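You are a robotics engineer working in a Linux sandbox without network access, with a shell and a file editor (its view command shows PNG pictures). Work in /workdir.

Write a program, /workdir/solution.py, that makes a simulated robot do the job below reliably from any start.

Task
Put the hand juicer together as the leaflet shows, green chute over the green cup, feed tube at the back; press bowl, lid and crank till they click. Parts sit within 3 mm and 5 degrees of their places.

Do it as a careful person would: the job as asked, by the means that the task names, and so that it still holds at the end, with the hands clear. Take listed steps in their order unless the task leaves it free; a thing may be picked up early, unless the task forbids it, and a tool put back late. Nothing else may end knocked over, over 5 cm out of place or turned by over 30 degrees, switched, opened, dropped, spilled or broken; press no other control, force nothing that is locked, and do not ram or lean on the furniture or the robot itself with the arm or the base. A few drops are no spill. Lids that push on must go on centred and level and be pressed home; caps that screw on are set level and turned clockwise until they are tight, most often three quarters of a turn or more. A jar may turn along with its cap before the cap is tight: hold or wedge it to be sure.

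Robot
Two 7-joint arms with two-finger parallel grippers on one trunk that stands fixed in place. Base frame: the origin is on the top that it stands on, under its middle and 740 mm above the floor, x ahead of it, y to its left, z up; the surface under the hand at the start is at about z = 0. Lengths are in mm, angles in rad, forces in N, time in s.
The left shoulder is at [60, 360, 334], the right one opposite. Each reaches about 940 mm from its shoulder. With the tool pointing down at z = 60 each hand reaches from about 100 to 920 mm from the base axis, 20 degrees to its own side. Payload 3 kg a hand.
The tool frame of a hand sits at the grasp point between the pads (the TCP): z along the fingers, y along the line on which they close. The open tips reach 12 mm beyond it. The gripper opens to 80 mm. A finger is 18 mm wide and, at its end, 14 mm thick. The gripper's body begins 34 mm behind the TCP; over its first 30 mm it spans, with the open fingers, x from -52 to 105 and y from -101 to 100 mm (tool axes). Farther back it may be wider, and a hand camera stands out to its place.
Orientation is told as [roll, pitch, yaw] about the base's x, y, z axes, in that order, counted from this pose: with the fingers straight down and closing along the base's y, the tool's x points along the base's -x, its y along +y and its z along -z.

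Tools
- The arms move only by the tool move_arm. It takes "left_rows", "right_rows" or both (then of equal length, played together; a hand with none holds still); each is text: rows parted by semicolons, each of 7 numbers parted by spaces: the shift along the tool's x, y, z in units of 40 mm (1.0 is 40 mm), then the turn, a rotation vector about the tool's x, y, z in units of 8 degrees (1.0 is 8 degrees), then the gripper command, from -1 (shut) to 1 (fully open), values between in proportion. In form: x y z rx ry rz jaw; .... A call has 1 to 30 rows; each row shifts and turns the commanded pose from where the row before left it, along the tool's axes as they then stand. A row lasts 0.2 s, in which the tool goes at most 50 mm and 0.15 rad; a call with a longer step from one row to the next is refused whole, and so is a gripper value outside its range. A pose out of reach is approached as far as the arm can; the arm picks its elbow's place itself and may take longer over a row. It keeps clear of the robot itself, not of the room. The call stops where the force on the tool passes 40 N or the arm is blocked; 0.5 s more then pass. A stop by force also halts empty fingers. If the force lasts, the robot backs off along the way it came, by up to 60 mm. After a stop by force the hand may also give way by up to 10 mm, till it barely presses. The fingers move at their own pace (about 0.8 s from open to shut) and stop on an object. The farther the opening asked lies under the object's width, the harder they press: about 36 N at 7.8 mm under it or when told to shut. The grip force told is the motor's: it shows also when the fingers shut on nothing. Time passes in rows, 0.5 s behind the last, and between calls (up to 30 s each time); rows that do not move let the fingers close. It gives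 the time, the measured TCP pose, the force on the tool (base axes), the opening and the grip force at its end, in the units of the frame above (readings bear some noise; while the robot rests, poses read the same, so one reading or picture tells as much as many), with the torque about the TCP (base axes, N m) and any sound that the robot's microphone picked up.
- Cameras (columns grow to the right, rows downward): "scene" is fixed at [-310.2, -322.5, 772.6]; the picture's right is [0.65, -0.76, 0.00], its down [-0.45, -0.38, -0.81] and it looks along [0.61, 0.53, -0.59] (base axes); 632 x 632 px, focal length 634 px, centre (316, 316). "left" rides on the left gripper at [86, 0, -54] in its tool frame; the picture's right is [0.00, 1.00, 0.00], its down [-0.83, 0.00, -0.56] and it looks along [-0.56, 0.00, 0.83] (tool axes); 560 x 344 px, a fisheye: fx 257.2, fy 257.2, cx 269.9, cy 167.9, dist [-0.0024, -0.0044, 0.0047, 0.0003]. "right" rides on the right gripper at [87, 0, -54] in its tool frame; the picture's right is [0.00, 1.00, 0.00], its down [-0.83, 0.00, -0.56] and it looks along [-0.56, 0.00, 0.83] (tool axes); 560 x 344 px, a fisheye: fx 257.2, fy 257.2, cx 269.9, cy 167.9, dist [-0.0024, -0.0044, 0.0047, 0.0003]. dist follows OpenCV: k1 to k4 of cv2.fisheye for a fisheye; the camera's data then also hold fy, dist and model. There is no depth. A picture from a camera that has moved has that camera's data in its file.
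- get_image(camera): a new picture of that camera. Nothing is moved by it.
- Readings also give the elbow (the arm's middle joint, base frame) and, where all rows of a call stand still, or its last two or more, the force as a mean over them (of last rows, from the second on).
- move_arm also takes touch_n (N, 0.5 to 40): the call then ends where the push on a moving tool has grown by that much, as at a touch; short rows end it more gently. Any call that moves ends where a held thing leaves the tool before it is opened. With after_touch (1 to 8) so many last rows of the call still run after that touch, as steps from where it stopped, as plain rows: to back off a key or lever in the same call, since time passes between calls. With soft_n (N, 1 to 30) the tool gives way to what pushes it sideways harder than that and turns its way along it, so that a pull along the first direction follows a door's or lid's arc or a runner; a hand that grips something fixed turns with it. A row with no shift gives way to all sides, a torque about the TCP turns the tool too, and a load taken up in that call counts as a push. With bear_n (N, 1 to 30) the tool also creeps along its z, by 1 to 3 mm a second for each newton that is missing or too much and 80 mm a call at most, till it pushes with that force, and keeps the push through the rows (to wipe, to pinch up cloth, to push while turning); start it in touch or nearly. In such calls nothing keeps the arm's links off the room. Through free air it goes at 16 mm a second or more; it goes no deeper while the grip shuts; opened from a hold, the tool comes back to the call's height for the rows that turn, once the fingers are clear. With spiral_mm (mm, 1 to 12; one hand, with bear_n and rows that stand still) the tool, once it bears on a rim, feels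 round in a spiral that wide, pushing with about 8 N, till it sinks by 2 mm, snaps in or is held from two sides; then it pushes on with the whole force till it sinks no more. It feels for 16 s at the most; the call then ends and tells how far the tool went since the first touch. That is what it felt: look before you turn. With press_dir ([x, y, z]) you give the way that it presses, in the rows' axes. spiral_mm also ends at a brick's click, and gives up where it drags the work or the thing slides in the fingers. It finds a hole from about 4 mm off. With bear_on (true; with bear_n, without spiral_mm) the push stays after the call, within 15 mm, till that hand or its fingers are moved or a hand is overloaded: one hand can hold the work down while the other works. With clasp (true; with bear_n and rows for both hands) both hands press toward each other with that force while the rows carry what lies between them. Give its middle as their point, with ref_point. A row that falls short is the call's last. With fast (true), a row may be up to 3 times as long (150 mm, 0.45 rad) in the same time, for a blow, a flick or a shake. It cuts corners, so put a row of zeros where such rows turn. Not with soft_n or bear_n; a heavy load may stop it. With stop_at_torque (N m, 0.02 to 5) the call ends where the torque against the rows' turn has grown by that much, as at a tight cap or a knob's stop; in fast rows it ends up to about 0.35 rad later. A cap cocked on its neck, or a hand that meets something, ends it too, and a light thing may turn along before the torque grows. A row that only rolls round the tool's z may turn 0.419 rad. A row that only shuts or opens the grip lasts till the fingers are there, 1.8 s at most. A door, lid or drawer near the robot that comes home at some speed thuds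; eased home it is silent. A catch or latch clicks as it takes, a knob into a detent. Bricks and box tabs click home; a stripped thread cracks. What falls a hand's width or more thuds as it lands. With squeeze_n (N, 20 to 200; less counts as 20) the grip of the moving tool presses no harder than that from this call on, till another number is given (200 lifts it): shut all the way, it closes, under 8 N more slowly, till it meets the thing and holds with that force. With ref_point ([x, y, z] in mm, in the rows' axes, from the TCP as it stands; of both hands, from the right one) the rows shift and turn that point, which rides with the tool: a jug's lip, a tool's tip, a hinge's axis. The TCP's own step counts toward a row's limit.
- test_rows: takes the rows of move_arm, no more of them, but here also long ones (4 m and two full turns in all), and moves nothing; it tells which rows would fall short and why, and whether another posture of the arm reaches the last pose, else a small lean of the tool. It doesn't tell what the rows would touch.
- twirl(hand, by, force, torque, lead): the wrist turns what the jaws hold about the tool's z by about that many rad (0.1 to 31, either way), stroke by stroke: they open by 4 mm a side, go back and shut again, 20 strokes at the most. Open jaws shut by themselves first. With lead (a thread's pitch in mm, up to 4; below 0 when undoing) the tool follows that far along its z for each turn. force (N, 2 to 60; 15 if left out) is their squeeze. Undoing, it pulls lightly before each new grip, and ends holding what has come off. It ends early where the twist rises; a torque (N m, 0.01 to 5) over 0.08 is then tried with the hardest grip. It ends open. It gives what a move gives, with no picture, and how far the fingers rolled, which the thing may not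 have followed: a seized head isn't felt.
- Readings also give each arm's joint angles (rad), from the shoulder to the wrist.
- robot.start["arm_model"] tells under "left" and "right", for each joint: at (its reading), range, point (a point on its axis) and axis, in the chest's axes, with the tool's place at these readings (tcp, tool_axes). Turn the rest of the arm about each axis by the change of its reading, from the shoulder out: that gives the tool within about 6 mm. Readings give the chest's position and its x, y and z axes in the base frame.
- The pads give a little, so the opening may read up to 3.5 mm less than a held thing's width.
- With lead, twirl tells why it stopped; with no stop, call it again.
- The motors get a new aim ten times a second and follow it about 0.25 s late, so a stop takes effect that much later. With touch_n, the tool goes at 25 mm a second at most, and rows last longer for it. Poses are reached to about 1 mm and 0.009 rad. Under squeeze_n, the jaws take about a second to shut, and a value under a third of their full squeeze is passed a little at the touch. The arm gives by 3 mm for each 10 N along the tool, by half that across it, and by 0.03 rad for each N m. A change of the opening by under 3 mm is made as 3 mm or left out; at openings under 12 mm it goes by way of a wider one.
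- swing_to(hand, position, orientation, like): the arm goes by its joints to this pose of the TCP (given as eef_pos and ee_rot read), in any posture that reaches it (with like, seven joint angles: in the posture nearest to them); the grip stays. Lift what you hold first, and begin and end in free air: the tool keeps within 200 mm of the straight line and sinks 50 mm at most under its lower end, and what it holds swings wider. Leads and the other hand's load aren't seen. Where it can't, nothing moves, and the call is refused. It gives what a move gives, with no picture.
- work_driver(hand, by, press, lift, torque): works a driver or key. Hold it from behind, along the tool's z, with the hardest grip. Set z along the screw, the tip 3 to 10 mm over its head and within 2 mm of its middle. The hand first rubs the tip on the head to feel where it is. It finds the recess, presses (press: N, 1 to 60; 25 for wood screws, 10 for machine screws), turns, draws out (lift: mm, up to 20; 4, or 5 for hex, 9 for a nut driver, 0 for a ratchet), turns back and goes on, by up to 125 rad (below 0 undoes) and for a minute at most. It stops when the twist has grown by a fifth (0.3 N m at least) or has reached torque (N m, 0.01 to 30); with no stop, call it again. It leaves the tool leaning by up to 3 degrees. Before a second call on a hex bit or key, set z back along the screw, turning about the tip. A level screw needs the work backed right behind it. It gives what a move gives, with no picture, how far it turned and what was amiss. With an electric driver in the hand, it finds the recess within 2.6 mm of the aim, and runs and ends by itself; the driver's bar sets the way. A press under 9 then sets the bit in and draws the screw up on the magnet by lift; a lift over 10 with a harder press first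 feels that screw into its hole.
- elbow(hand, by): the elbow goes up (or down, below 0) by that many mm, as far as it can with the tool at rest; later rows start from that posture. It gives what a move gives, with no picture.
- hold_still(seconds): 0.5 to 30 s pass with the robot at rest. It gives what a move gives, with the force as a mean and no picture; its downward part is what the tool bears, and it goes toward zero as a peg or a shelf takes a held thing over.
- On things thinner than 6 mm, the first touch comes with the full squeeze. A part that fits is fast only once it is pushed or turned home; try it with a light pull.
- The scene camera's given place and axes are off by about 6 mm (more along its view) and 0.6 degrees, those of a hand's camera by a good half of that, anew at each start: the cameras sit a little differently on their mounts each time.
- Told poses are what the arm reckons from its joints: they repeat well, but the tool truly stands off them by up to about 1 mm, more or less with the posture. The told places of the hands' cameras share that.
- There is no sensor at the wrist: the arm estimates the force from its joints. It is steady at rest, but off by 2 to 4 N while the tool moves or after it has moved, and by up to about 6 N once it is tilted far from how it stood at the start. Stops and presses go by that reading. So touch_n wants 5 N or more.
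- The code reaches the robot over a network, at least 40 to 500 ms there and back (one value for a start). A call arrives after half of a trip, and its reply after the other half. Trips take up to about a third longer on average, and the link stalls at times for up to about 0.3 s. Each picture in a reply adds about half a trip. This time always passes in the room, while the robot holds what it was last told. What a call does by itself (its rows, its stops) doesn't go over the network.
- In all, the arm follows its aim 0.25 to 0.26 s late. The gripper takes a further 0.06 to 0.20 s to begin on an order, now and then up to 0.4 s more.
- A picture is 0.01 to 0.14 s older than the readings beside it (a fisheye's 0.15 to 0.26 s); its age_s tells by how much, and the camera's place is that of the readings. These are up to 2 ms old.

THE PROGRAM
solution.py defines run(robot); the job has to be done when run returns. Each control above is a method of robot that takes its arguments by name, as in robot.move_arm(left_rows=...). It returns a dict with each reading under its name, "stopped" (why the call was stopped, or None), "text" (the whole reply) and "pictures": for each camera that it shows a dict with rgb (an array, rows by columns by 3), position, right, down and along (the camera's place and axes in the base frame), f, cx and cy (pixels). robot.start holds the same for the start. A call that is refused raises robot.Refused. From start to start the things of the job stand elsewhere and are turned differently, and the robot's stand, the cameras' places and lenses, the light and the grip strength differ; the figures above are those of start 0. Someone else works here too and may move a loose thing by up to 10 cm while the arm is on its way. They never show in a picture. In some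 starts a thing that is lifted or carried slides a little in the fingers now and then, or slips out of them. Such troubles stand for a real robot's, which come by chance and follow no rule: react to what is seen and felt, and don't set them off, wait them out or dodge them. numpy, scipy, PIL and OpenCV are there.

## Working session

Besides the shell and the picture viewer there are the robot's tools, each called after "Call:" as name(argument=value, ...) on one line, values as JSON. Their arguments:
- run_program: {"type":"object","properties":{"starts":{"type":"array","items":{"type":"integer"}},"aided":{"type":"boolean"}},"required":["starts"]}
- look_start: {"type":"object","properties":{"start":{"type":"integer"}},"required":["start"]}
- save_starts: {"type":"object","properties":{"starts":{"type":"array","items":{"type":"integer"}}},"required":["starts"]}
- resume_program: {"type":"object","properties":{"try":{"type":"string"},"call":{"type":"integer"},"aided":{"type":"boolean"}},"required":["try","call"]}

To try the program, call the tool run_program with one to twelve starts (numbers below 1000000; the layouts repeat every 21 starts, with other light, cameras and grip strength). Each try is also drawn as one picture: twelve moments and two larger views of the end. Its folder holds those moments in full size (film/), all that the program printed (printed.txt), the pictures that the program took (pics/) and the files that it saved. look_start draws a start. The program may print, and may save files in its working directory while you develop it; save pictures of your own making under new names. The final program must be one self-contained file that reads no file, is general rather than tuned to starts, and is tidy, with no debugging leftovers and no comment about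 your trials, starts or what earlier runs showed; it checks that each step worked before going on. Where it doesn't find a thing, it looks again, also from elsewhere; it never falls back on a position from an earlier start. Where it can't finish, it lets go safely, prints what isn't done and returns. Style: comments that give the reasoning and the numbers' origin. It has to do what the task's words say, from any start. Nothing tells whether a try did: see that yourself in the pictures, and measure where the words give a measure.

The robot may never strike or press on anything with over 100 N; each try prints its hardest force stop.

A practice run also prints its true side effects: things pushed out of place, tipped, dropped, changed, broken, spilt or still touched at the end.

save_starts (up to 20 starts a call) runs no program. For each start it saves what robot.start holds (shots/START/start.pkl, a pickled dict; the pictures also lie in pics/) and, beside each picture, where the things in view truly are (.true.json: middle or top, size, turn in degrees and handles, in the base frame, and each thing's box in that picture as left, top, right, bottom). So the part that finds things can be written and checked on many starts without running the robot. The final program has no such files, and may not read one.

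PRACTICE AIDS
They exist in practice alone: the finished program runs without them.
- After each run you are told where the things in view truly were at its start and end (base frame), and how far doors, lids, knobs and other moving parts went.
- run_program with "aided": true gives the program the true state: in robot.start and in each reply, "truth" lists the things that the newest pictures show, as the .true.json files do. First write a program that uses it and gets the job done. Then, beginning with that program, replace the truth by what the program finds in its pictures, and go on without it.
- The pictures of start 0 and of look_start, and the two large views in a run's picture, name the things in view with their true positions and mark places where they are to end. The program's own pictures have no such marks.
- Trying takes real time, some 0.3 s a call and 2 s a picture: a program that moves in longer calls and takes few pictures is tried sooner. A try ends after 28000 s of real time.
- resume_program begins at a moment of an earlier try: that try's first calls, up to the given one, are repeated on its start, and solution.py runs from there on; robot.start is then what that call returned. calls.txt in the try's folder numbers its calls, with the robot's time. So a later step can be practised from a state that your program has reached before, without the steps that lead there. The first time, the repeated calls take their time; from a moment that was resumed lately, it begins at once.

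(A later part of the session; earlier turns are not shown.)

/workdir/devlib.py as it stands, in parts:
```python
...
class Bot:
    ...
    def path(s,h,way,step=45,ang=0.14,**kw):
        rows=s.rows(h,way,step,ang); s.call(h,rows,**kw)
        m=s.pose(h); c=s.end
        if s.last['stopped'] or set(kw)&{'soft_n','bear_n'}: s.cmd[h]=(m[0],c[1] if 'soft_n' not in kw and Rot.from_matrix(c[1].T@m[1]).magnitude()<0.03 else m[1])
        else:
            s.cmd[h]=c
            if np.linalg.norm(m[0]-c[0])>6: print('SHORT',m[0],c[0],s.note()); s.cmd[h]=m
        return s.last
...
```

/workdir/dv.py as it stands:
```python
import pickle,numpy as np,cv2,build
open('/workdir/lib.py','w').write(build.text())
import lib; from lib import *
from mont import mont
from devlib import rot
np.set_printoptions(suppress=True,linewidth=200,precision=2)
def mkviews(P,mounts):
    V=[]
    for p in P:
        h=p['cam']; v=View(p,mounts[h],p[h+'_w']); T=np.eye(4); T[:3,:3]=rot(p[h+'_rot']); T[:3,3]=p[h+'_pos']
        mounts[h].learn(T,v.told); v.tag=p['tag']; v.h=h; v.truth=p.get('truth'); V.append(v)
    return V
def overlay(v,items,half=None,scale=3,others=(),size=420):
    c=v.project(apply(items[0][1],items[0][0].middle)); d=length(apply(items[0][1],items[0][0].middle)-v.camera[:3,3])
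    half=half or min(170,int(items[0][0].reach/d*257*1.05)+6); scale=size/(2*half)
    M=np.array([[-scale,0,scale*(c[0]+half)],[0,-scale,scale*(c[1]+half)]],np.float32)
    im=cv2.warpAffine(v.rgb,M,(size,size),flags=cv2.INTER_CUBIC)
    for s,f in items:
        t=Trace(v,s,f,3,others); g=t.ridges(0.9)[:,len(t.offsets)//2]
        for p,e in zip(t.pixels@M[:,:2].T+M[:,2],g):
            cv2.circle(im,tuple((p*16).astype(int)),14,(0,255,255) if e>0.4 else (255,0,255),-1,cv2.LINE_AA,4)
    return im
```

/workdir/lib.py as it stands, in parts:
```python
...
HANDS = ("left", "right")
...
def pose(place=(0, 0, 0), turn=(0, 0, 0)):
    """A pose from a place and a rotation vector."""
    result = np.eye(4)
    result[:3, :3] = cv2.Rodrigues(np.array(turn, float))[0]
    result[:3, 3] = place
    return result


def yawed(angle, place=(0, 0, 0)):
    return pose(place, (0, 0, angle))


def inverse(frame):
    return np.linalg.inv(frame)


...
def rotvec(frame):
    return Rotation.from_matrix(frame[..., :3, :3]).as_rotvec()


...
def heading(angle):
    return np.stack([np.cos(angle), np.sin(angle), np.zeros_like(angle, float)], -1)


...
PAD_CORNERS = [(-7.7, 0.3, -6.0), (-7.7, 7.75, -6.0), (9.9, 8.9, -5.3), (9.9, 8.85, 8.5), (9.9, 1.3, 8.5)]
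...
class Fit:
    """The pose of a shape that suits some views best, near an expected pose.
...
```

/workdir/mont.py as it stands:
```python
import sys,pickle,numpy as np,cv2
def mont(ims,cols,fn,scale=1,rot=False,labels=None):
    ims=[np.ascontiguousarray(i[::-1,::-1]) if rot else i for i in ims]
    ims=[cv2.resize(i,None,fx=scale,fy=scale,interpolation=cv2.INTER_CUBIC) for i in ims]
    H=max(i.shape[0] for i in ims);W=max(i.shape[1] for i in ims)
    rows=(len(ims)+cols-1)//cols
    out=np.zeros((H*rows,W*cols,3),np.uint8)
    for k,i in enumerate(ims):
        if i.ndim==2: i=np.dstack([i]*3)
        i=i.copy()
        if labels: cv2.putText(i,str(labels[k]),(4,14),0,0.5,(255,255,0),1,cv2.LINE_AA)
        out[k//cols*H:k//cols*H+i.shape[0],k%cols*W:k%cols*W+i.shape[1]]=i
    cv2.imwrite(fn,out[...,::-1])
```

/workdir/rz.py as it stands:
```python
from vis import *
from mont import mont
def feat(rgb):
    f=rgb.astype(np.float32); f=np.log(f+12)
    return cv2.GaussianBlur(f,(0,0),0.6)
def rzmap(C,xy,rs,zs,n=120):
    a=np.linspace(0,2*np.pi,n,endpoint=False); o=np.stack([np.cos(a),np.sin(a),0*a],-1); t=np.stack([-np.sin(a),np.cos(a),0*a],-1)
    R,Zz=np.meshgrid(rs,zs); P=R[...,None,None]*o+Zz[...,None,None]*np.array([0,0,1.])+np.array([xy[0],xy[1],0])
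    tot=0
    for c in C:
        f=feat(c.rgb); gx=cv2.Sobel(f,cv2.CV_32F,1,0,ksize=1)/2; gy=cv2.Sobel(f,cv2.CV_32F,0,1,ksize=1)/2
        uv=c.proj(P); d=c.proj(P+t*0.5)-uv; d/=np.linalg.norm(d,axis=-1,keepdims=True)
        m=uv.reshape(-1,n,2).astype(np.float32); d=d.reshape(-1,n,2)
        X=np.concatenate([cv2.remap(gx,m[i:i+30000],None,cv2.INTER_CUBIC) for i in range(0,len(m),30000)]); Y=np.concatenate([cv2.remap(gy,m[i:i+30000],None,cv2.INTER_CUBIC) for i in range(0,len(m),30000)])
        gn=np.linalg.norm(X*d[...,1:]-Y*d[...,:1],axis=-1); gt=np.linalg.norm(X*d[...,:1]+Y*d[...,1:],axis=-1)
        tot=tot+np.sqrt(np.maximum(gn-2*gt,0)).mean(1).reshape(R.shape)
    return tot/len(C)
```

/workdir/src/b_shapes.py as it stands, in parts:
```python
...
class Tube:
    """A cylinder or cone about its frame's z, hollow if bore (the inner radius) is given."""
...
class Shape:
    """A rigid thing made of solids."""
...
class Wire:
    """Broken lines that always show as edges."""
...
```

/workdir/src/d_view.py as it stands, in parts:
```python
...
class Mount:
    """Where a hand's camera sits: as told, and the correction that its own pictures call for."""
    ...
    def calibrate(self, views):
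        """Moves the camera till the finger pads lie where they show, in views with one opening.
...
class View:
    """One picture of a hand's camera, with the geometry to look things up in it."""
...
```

```bash
cd /workdir; cat > data.py <<'EOF'
from dv import *
def load(r): return pickle.load(open('/workdir/runs/%s/pics.pkl'%r,'rb'))
def calib(M,V,h,fx):
    m=M[h]; m.fix=pose(fx[:3],fx[3:])
    Q=[v for v in V if v.h==h and v.width>79] or [v for v in V if v.h==h and 71<v.width<73]
    mg=View({**Q[0].picture,'rgb':np.max([v.rgb for v in Q],0)},m,0); mg.hand=[]
    half=np.mean([v.width for v in Q])/2
    pads=Wire(*[[(x,s*(half+y),z) for x,y,z in PAD_CORNERS] for s in(-1,1)])
    f=Fit([mg],pads,np.eye(4),[3,3,4,1e-4,1e-4,1e-4],m.told@m.fix,carried=True)
    m.fix=inverse(m.told)@inverse(f.frame)@m.told@m.fix
def set11():
    M={h:Mount() for h in HANDS}; V=mkviews(load('008_start11')+load('009_start11')+load('010_start11'),M)
    calib(M,V,'right',[1.6,-6.3,-2.8,-0.002,-0.0002,0.0072]); calib(M,V,'left',[3.5,-1.9,-3.9,0.0013,0.0061,-0.0012]); return V
def set5():
    M={h:Mount() for h in HANDS}; V=mkviews(load('007_start5'),M); V6=mkviews(load('006_start5'),M)
    calib(M,V+V6,'right',[3.4,3.8,-3.7,-0.002,0.0062,-0.0026]); M['left'].calibrate([v for v in V+V6 if v.h=='left' and 23<v.width<25][:2]); return V,V6
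def tags(V,*t): return [v for v in V if v.tag in t]
def an(V,n): return tags(V,n+' above',n+' near')
EOF
cat > tmp/dims2.py <<'EOF'
import sys; sys.path.insert(0,'/workdir')
from data import *
from rz import rzmap
from scipy.optimize import minimize
class C:
    def __init__(s,v): s.rgb=v.rgb; s.proj=v.project
A=set11(); B,B6=set5(); st=B[:7]
X=heading(np.radians(-89))[:2]
on=tags(A,'bowl on'); ci=tags(A,'cage in'); ai=tags(A,'auger in'); lo=tags(A,'lid on')
jobs=[('stand',st,(351,78),34,82,45,0,122),('pulp ring',st,np.array((351,78))+86*X,31,16,40,5,22),('juice ring',st,np.array((351,78))-86*X,31,16,40,5,22),
('green',an(B,'green pulp cup')+st[:3],(452,-195),27,52,32,-3,58),('green11',an(A,'green pulp cup')+an(A,'clear juice cup'),(330,-201),27,52,32,-3,58),('clear',an(B,'clear juice cup')+st[:2],(361,-99),27,52,32,-3,58),('sieve',an(B,'pip sieve')+st[3:],(168,39),28.5,18,32,-3,24),
('ring',an(B,'orange sealing ring')+st[:3],(491,167),24,22,30,5,28),('washer',tags(B6,'white thrust washer near','white thrust washer above')+st[:3],(483,92),14,22.5,20,5,28),('strainer',an(B,'steel strainer')+st[2:],(225,150),29,62,34,-3,68),
('auger',an(B,'brown auger')+st[2:],(253,54),19.5,50,24,-3,100),('auger in',ai+tags(A,'brown auger left'),(355,69),29,152,46,80,200),('lid',an(B,'juicer lid')+st[2:5],(348,327),46,32,50,-3,58),('tube',an(B,'juicer lid')+st[2:5],(374,337.5),18.5,52,24,25,58),('pusher',an(B6,'green pusher')+st[3:],(176,-52),18,31,24,-3,38),
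('bowl on',on+tags(A,'after press'),(355,69),42,132,48,76,138),('bowl',an(A,'juicing bowl')[2:],(473.3,306),42,46,48,-3,52),('cage',an(A,'green wiper cage')[2:]+an(A,'steel strainer')[2:3],(106,95),38,52,44,-3,58),('lid on',lo,(355,69),46,160,50,120,200),('pusher on',lo,(383,69.5),18,193,24,155,200)]
ims=[];L=[]
for n,V,xy,r,z,rm,z0,z1 in jobs:
    Cs=[C(v) for v in V]
    best=max(((rzmap(Cs,(xy[0]+dx,xy[1]+dy),np.arange(r-2,r+2.1,1),np.arange(z-2,z+2.1,1),48).max(),dx,dy) for dx in (-1,0,1) for dy in (-1,0,1)))
    xy=np.array(xy)+best[1:]
    o=minimize(lambda q:-rzmap(Cs,q,np.arange(r-2,r+2.1,.33),np.arange(z-2,z+2.1,.5),48).max(),xy,method='Nelder-Mead',options=dict(xatol=.05,fatol=1,initial_simplex=xy+np.array([[0,0],[.5,0],[0,.5]])))
    rs=np.arange(1,rm,0.25); zs=np.arange(z0,z1,0.25); m=rzmap(Cs,o.x,rs,zs,60); m=ndimage.gaussian_filter(m,0.8)
    pk=np.argwhere((m==ndimage.maximum_filter(m,(13,5)))); pk=sorted(pk,key=lambda p:-m[tuple(p)])[:9]
    print(n,len(V),o.x,' '.join('(r%.2f z%.2f %.2f)'%(rs[j],zs[i],m[i,j]) for i,j in pk))
EOF
python3 tmp/dims2.py
```

```text
stand 7 [350.78  78.51] (r3.25 z115.50 0.26) (r36.25 z79.50 0.25) (r34.50 z81.75 0.25) (r9.75 z97.25 0.24) (r10.75 z95.25 0.23) (r10.50 z79.75 0.20) (r4.50 z96.75 0.19) (r5.00 z113.50 0.17) (r15.25 z80.00 0.13)
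pulp ring 7 [351.81  -7.63] (r25.50 z11.50 0.71) (r31.00 z11.00 0.63) (r12.00 z17.75 0.03) (r6.25 z21.75 0.02) (r1.00 z9.75 0.02) (r1.00 z5.00 0.01) (r5.00 z16.00 0.01) (r3.00 z5.00 0.01) (r4.75 z10.50 0.01)
juice ring 7 [350.17 164.26] (r28.25 z14.75 0.36) (r25.75 z11.50 0.32) (r31.00 z11.25 0.31) (r37.50 z13.50 0.08) (r7.25 z20.75 0.06) (r12.00 z17.25 0.05) (r6.00 z5.00 0.03) (r9.25 z12.75 0.03) (r10.00 z7.00 0.03)
green 5 [ 453.84 -195.7 ] (r23.75 z50.75 0.64) (r24.25 z-0.75 0.27) (r31.75 z6.25 0.17) (r6.75 z38.50 0.16) (r1.00 z34.00 0.14) (r14.00 z55.25 0.14) (r9.50 z40.25 0.14) (r11.25 z56.75 0.13) (r29.50 z12.00 0.13)
green11 4 [ 331.75 -202.42] (r24.50 z49.25 0.61) (r28.00 z47.75 0.31) (r21.25 z34.50 0.14) (r26.25 z2.75 0.14) (r25.50 z0.00 0.14) (r24.50 z-3.00 0.13) (r26.25 z35.50 0.12) (r19.75 z28.00 0.12) (r28.50 z9.00 0.11)
clear 4 [361.03 -98.41] (r27.00 z52.00 0.24) (r24.25 z52.25 0.19) (r24.50 z2.75 0.19) (r22.25 z55.75 0.17) (r21.50 z4.75 0.11) (r20.00 z-1.50 0.10) (r18.25 z11.75 0.08) (r14.50 z17.00 0.08) (r25.25 z17.25 0.07)
sieve 6 [167.71  39.83] (r19.50 z16.25 0.54) (r28.75 z16.75 0.47) (r24.00 z10.75 0.32) (r26.50 z8.25 0.30) (r21.25 z1.00 0.26) (r20.00 z2.75 0.26) (r2.00 z23.00 0.21) (r30.00 z4.75 0.19) (r24.00 z22.00 0.19)
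ring 5 [490.24 167.43] (r10.25 z21.00 0.62) (r23.75 z21.00 0.46) (r20.25 z12.00 0.27) (r21.75 z13.50 0.27) (r16.00 z14.75 0.24) (r16.00 z27.75 0.19) (r1.00 z5.00 0.12) (r5.75 z6.75 0.12) (r5.00 z6.25 0.12)
washer 5 [483.33  93.17] (r6.50 z21.50 0.58) (r14.25 z21.50 0.46) (r4.50 z20.75 0.37) (r11.25 z16.50 0.26) (r17.50 z17.25 0.19) (r2.25 z25.75 0.18) (r1.00 z27.00 0.18) (r12.50 z11.75 0.17) (r8.25 z5.00 0.16)
strainer 7 [227.17 149.16] (r25.50 z63.75 0.63) (r27.00 z61.50 0.60) (r30.25 z57.50 0.45) (r27.00 z52.50 0.45) (r22.75 z57.00 0.33) (r24.50 z1.00 0.26) (r23.25 z4.50 0.22) (r17.25 z53.75 0.18) (r3.25 z33.25 0.16)
auger 7 [252.58  54.55] (r19.75 z47.75 0.39) (r19.00 z0.00 0.36) (r3.00 z95.00 0.32) (r5.50 z48.75 0.31) (r19.25 z21.75 0.20) (r5.75 z73.25 0.18) (r6.00 z55.25 0.15) (r19.50 z34.00 0.15) (r13.00 z36.75 0.14)
auger in 8 [354.9   70.34] (r27.00 z148.75 0.41) (r19.25 z145.75 0.37) (r23.25 z153.25 0.34) (r30.75 z143.00 0.33) (r34.00 z139.50 0.32) (r28.75 z141.75 0.32) (r30.25 z139.75 0.32) (r35.75 z137.00 0.29) (r39.00 z131.25 0.28)
lid 5 [347.18 326.05] (r5.75 z32.00 0.55) (r45.50 z32.25 0.33) (r47.75 z3.25 0.16) (r45.75 z1.50 0.15) (r43.00 z-1.00 0.15) (r45.75 z6.50 0.14) (r49.75 z-3.00 0.13) (r49.25 z11.25 0.12) (r43.25 z4.25 0.12)
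tube 5 [372.19 338.01] (r15.75 z51.75 0.37) (r9.50 z38.25 0.18) (r1.00 z43.75 0.17) (r8.25 z48.50 0.17) (r12.00 z56.25 0.17) (r19.50 z32.25 0.15) (r21.75 z30.00 0.15) (r7.00 z34.50 0.15) (r4.00 z41.50 0.15)
pusher 6 [176.06 -51.28] (r18.25 z29.25 0.35) (r16.25 z31.25 0.32) (r12.50 z-1.25 0.30) (r17.75 z16.50 0.21) (r10.50 z17.75 0.10) (r4.50 z8.75 0.10) (r2.00 z6.50 0.10) (r7.50 z13.25 0.10) (r9.00 z6.00 0.10)
bowl on 9 [354.76  69.05] (r11.25 z95.50 0.37) (r24.25 z84.00 0.30) (r36.25 z79.25 0.20) (r3.25 z115.75 0.17) (r5.25 z113.75 0.17) (r16.00 z105.50 0.15) (r4.50 z97.00 0.15) (r42.25 z131.50 0.13) (r2.00 z108.25 0.12)
bowl 2 [472.43 308.31] (r41.75 z47.50 0.30) (r11.50 z4.75 0.29) (r38.75 z46.75 0.23) (r40.50 z44.75 0.23) (r41.75 z5.50 0.21) (r39.50 z9.00 0.17) (r37.25 z11.50 0.15) (r41.00 z1.00 0.15) (r47.75 z35.75 0.10)
cage 3 [106.2   93.07] (r33.50 z53.75 0.39) (r35.75 z51.25 0.36) (r34.50 z2.00 0.32) (r36.00 z-0.25 0.31) (r33.00 z43.75 0.31) (r35.75 z5.50 0.31) (r33.25 z9.00 0.31) (r36.00 z40.25 0.29) (r32.50 z5.25 0.29)
lid on 3 [356.94  67.62] (r7.00 z160.25 0.29) (r45.75 z159.75 0.28) (r2.75 z193.75 0.27) (r4.50 z192.75 0.22) (r1.75 z168.75 0.16) (r10.25 z191.75 0.16) (r4.00 z174.50 0.14) (r6.25 z172.25 0.14) (r5.75 z199.75 0.13)
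pusher on 3 [384.6   66.83] (r18.00 z192.00 0.41) (r17.25 z179.25 0.29) (r16.00 z194.00 0.25) (r15.25 z175.25 0.18) (r5.75 z177.25 0.14) (r22.25 z187.50 0.14) (r4.50 z178.50 0.14) (r12.75 z198.25 0.14) (r23.75 z184.25 0.12)
```

```bash
cd /workdir; cat > src/c_models.py <<'EOF'
D = {}
def build():
  g=D.get
  def cup(colour):
    return Shape(Tube(colour, g('cup_r0',24.5), 0, g('cup_z',52), bore=g('cup_b',24), top_radius=g('cup_r',27)), Tube(colour, 24.4, 0, 3))
  CUP_REACH = g('cupx',86)
  c=g('corner',25)
  return {
    "stand": Shape(Box("cream", (c-125, 125-c), (-52, 52), (0, 12)), Box("cream", (-125, 125), (c-52, 52-c), (0, 12)),
                   *[Tube("cream", c, 0, 12, frame=pose((x*(125-c), y*(52-c), 0))) for x in (-1, 1) for y in (-1, 1)],
                   Tube("cream", g('col_r0',40), 12, g('col_z1',80), top_radius=g('col_r1',36.2)), Tube("cream", g('col_r1',36.2), g('col_z1',80), 82, top_radius=g('col_r2',34.4)),
                   Tube("steel", g('boss_r',11), 82, g('boss_z1',96)), Tube("steel", g('boss_r',11), g('boss_z1',96), 98, top_radius=g('boss_r2',9.5)),
                   Tube("steel", g('pin_r',5), 98, g('pin_z1',114)), Tube("steel", g('pin_r',5), g('pin_z1',114), 116, top_radius=g('pin_r2',3.3)),
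                   Tube("green", g('cr_r',31), 12, g('cr_z',13.5), bore=g('cr_b',25.5), frame=pose((CUP_REACH, 0, 0))),
                   Tube("steel", g('cr_r',31), 12, g('cr_z',13.5), bore=g('cr_b',25.5), frame=pose((-CUP_REACH, 0, 0)))),
    "clear cup": cup("clear"),
    "green cup": cup("green"),
    "sieve": Shape(Tube("steel", g('sv_r',28.5), g('sv_z0',10), g('sv_z',18), bore=g('sv_b',19.5)), Tube("steel", g('sv_r0',21), 0, g('sv_z0',10), bore=g('sv_b',19.5)), Tube("steel", 20, 0, 4)),
    "ring": Shape(Tube("orange", g('rg_r',23.8), 0, g('rg_z',4), bore=g('rg_b',11.6))),
    "bowl": Shape(Tube("clear", g('bw_r',42), 0, g('bw_z',46), bore=g('bw_b',39)), Tube("clear", 40, 0, g('bw_f',4), bore=g('bw_h',11.6)),
                  Box("green", (g('ch_x0',41), g('ch_x',74)), (-g('ch_y',13), g('ch_y',13)), (g('ch_z0',3), g('ch_z1',6))),
                  Box("green", (g('ch_x0',41), g('ch_x',74)), (g('ch_yi',10), g('ch_y',13)), (g('ch_z0',3), g('ch_z',18))),
                  Box("green", (g('ch_x0',41), g('ch_x',74)), (-g('ch_y',13), -g('ch_yi',10)), (g('ch_z0',3), g('ch_z',18))),
                  Tube("steel", g('sp_r',5), 42, g('sp_x',70), frame=pose((0, 0, g('sp_z',10)), (0, -np.pi / 2, 0)))),
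    "cage": Shape(Tube("green", g('cg_r0',38), 0, g('cg_z1',5), bore=g('cg_b0',34)), Tube("green", g('cg_r',38), g('cg_z2',42), g('cg_z',52), bore=g('cg_b',34.6))),
    "strainer": Shape(Tube("black", g('st_r',29), g('st_z0',52), g('st_z',62), bore=g('st_b',24)), Tube("steel", g('st_r0',25), 3, g('st_z0',52), bore=g('st_b',24), top_radius=g('st_r1',27.5)),
                      Tube("black", g('st_r0',25), 0, 3, bore=12)),
    "auger": Shape(Tube("brown", g('au_r',19.5), g('au_z0',47), g('au_z',50)), Tube("brown", g('au_c',15.5), 3, g('au_z0',47)), Tube("brown", g('au_r',19.5), 0, g('au_f',3)),
                   Tube("steel", g('sh_r',6), g('au_z',50), g('sh_z',75)), Tube("steel", g('ap_r',4), g('sh_z',75), g('ap_z',95))),
    "washer": Shape(Tube("white", g('wa_r',14), 0, g('wa_z',4.5), bore=g('wa_b',6.6))),
    "lid": Shape(Tube("cream", g('ld_r',46), 0, g('ld_z',32), bore=42.5), Tube("cream", 43, 28, g('ld_z',32), bore=g('ld_h',6.6)),
                 Tube("cream", g('tb_r',18.5), g('ld_z',32), g('tb_z',52), bore=g('tb_b',15.3), frame=pose((0, g('tb_y',28), 0)))),
    "pusher": Shape(Tube("green", g('pu_r',18), g('pu_z0',18), g('pu_z1',30)), Tube("green", g('pu_r',18), g('pu_z1',30), g('pu_z',32), top_radius=g('pu_r2',16.2)), Tube("green", g('pu_s0',12.6), 0, g('pu_z0',18), top_radius=g('pu_s',14.5))),
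    "crank": Shape(Tube("steel", g('hb_r',7.5), 0, g('hb_z',28)), Box("steel", (0, g('ar_x',84)), (-g('ar_y',6), g('ar_y',6)), (g('ar_z0',22), g('ar_z',27))),
                   Tube("black", g('kn_r0',7), g('kn_z0',29), g('kn_z1',40), top_radius=g('kn_r',11), frame=pose((g('kn_x',77), 0, 0))),
                   Tube("black", g('kn_r',11), g('kn_z1',40), g('kn_z2',52), frame=pose((g('kn_x',77), 0, 0))),
                   Tube("black", g('kn_r',11), g('kn_z2',52), g('kn_z',63), top_radius=g('kn_r2',7), frame=pose((g('kn_x',77), 0, 0)))),
  }
SHAPES = build()


EOF
cat > tmp/t4.py <<'EOF'
import sys; sys.path.insert(0,'/workdir')
from data import *
A=set11(); B,B6=set5(); st=B[:7]; r=np.radians
on=tags(A,'bowl on'); ci=tags(A,'cage in'); ai=tags(A,'auger in'); lo=tags(A,'lid on')
S11=yawed(r(-89),(355,69,0))
J=[('stand',st,yawed(r(-89),(351,78,0))),('green cup',an(B,'green pulp cup'),yawed(0,(452,-195,0))),('green cup',an(A,'green pulp cup'),yawed(0,(330,-201,0))),('clear cup',an(B,'clear juice cup'),yawed(0,(361,-99,0))),('clear cup',an(A,'clear juice cup'),yawed(0,(347,-117,0))),
('sieve',an(B,'pip sieve'),yawed(0,(168,39,0))),('ring',an(B,'orange sealing ring'),yawed(0,(491,167,18))),('ring',an(A,'orange sealing ring'),yawed(0,(483,143,18))),('washer',an(B6,'white thrust washer'),yawed(0,(483,92,18))),('washer',an(A,'white thrust washer')[2:],yawed(0,(484,67,18))),
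('strainer',an(B,'steel strainer'),yawed(0,(225,150,0))),('strainer',an(A,'steel strainer'),yawed(0,(194,-18,0))),('auger',an(B,'brown auger'),yawed(0,(253,54,0))),('auger',an(A,'brown auger'),yawed(0,(232,-92,0))),
('lid',an(B,'juicer lid'),yawed(r(-68),(348,327,0))),('lid',an(A,'juicer lid'),yawed(r(-147),(337,314,0))),('pusher',an(B6,'green pusher'),yawed(0,(176,-52,0))),('pusher',an(A,'green pusher'),yawed(0,(464,-188,0))),
('bowl',an(A,'juicing bowl')[2:],yawed(r(-98),(473.3,306,0))),('bowl',on,yawed(r(-91),(355,69,86))),('cage',an(A,'green wiper cage')[2:],yawed(0,(106,95,0))),('cage',ci,yawed(0,(355,69,90))),
('crank',an(B6,'crank'),yawed(r(-97),(475,24,11))@pose(turn=(0,r(4),0))),('crank',tags(A,'crank'),yawed(r(102),(229,95,9))@pose(turn=(r(90),0,0))@pose((-40,0,-31.5)))]
def sig(n): return [2,2,1e-4,1e-4,1e-4,0.03 if n in('stand','lid','bowl') else 1e-4] if n!='crank' else [3,3,3,.08,.08,.08]
if __name__=='__main__':
  ims=[]
  for n,V,f in J:
    F=Fit(V,SHAPES[n],f,sig(n)); G=Fit(V,SHAPES[n],F.frame,np.array(sig(n))+[0,0,2,0,0,0])
    print(n,F.frame[:3,3]-f[:3,3],np.degrees(rotvec(inverse(f)@F.frame)),'%.2f %d'%(F.score,F.seen),'free z',G.frame[:3,3]-f[:3,3],'%.2f'%G.score)
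    ims.append(overlay(V[1],[(SHAPES[n],F.frame)],size=480))
  mont(ims[:12],4,'tmp/a.png'); mont(ims[12:],4,'tmp/b.png')
EOF
python3 tmp/t4.py
```

```text
stand [-0.23  0.27 -0.  ] [-0.   -0.   -0.11] 0.55 4795 free z [-0.14  0.49 -1.36] 0.61
green cup [ 0.53  0.33 -0.  ] [ 0. -0.  0.] 0.76 422 free z [ 0.91  0.47 -0.69] 0.78
green cup [ 0.05 -0.76 -0.  ] [ 0. -0.  0.] 0.73 430 free z [ 0.58 -0.57 -0.87] 0.76
clear cup [ 0.39  0.64 -0.  ] [ 0. -0.  0.] 0.60 423 free z [ 0.62  0.77 -0.42] 0.61
clear cup [ 0.07 -0.47 -0.  ] [ 0. -0.  0.] 0.58 431 free z [ 0.27 -0.33 -0.36] 0.59
sieve [-0.79  0.14 -0.  ] [-0.  0. -0.] 0.68 328 free z [-0.42  0.5  -0.83] 0.71
ring [-0.42  0.25 -0.  ] [-0.  0. -0.] 0.77 291 free z [-0.13  0.25 -0.46] 0.78
ring [-0.38 -0.87 -0.  ] [-0.  0. -0.] 0.75 289 free z [-0.18 -0.86 -0.27] 0.75
washer [ 0.2   0.66 -0.  ] [-0. -0.  0.] 0.72 170 free z [ 0.38  1.66 -1.38] 0.75
washer [-1.68  0.44  0.  ] [ 0. -0.  0.] 0.72 167 free z [-1.61  0.42  0.11] 0.72
strainer [ 0.35  0.6  -0.  ] [ 0. -0.  0.] 0.47 718 free z [ 0.25  0.95 -0.86] 0.48
strainer [-0.23  0.22 -0.  ] [-0.  0.  0.] 0.47 1407 free z [-0.04  0.66 -0.94] 0.48
auger [-0.59  0.32 -0.  ] [ 0. -0.  0.] 0.55 371 free z [-0.19  0.99 -1.49] 0.56
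auger [-0.5  -0.42 -0.  ] [0. 0. 0.] 0.53 765 free z [-0.13  0.22 -1.28] 0.55
lid [-0.78 -0.78 -0.  ] [0.   0.   0.15] 0.44 673 free z [-0.27 -0.76 -2.21] 0.65
lid [ 0.07  0.31 -0.  ] [ 0.   -0.   -0.04] 0.58 644 free z [ 0.35  0.7  -1.  ] 0.63
pusher [-0.08  0.44  0.  ] [-0.  0. -0.] 0.61 177 free z [-0.31 -0.05  0.82] 0.62
pusher [-0.54 -0.83  0.  ] [-0.  0. -0.] 0.55 185 free z [-1.45 -1.14  1.25] 0.59
bowl [-0.54  1.3  -0.  ] [-0.   -0.    0.42] 0.63 674 free z [-0.52  1.24 -0.13] 0.63
bowl [-0.69 -0.53 -0.  ] [-0.   0.  -0.2] 0.31 2368 free z [-0.64 -0.53 -0.08] 0.31
cage [-0.9  -0.12 -0.  ] [ 0.  0. -0.] 0.56 1002 free z [-1.08  0.39 -1.17] 0.58
cage [ 0.44 -0.24  0.  ] [-0. -0.  0.] 0.35 3038 free z [ 0.51 -0.29 -0.  ] 0.35
crank [2.41 2.39 2.11] [1.02 0.98 0.14] 0.64 236 free z [2.43 2.42 2.11] 0.64
crank [ 2.79  1.38 -2.16] [-2.86  0.17  0.  ] 0.56 632 free z [ 2.74  1.4  -2.18] 0.56
```

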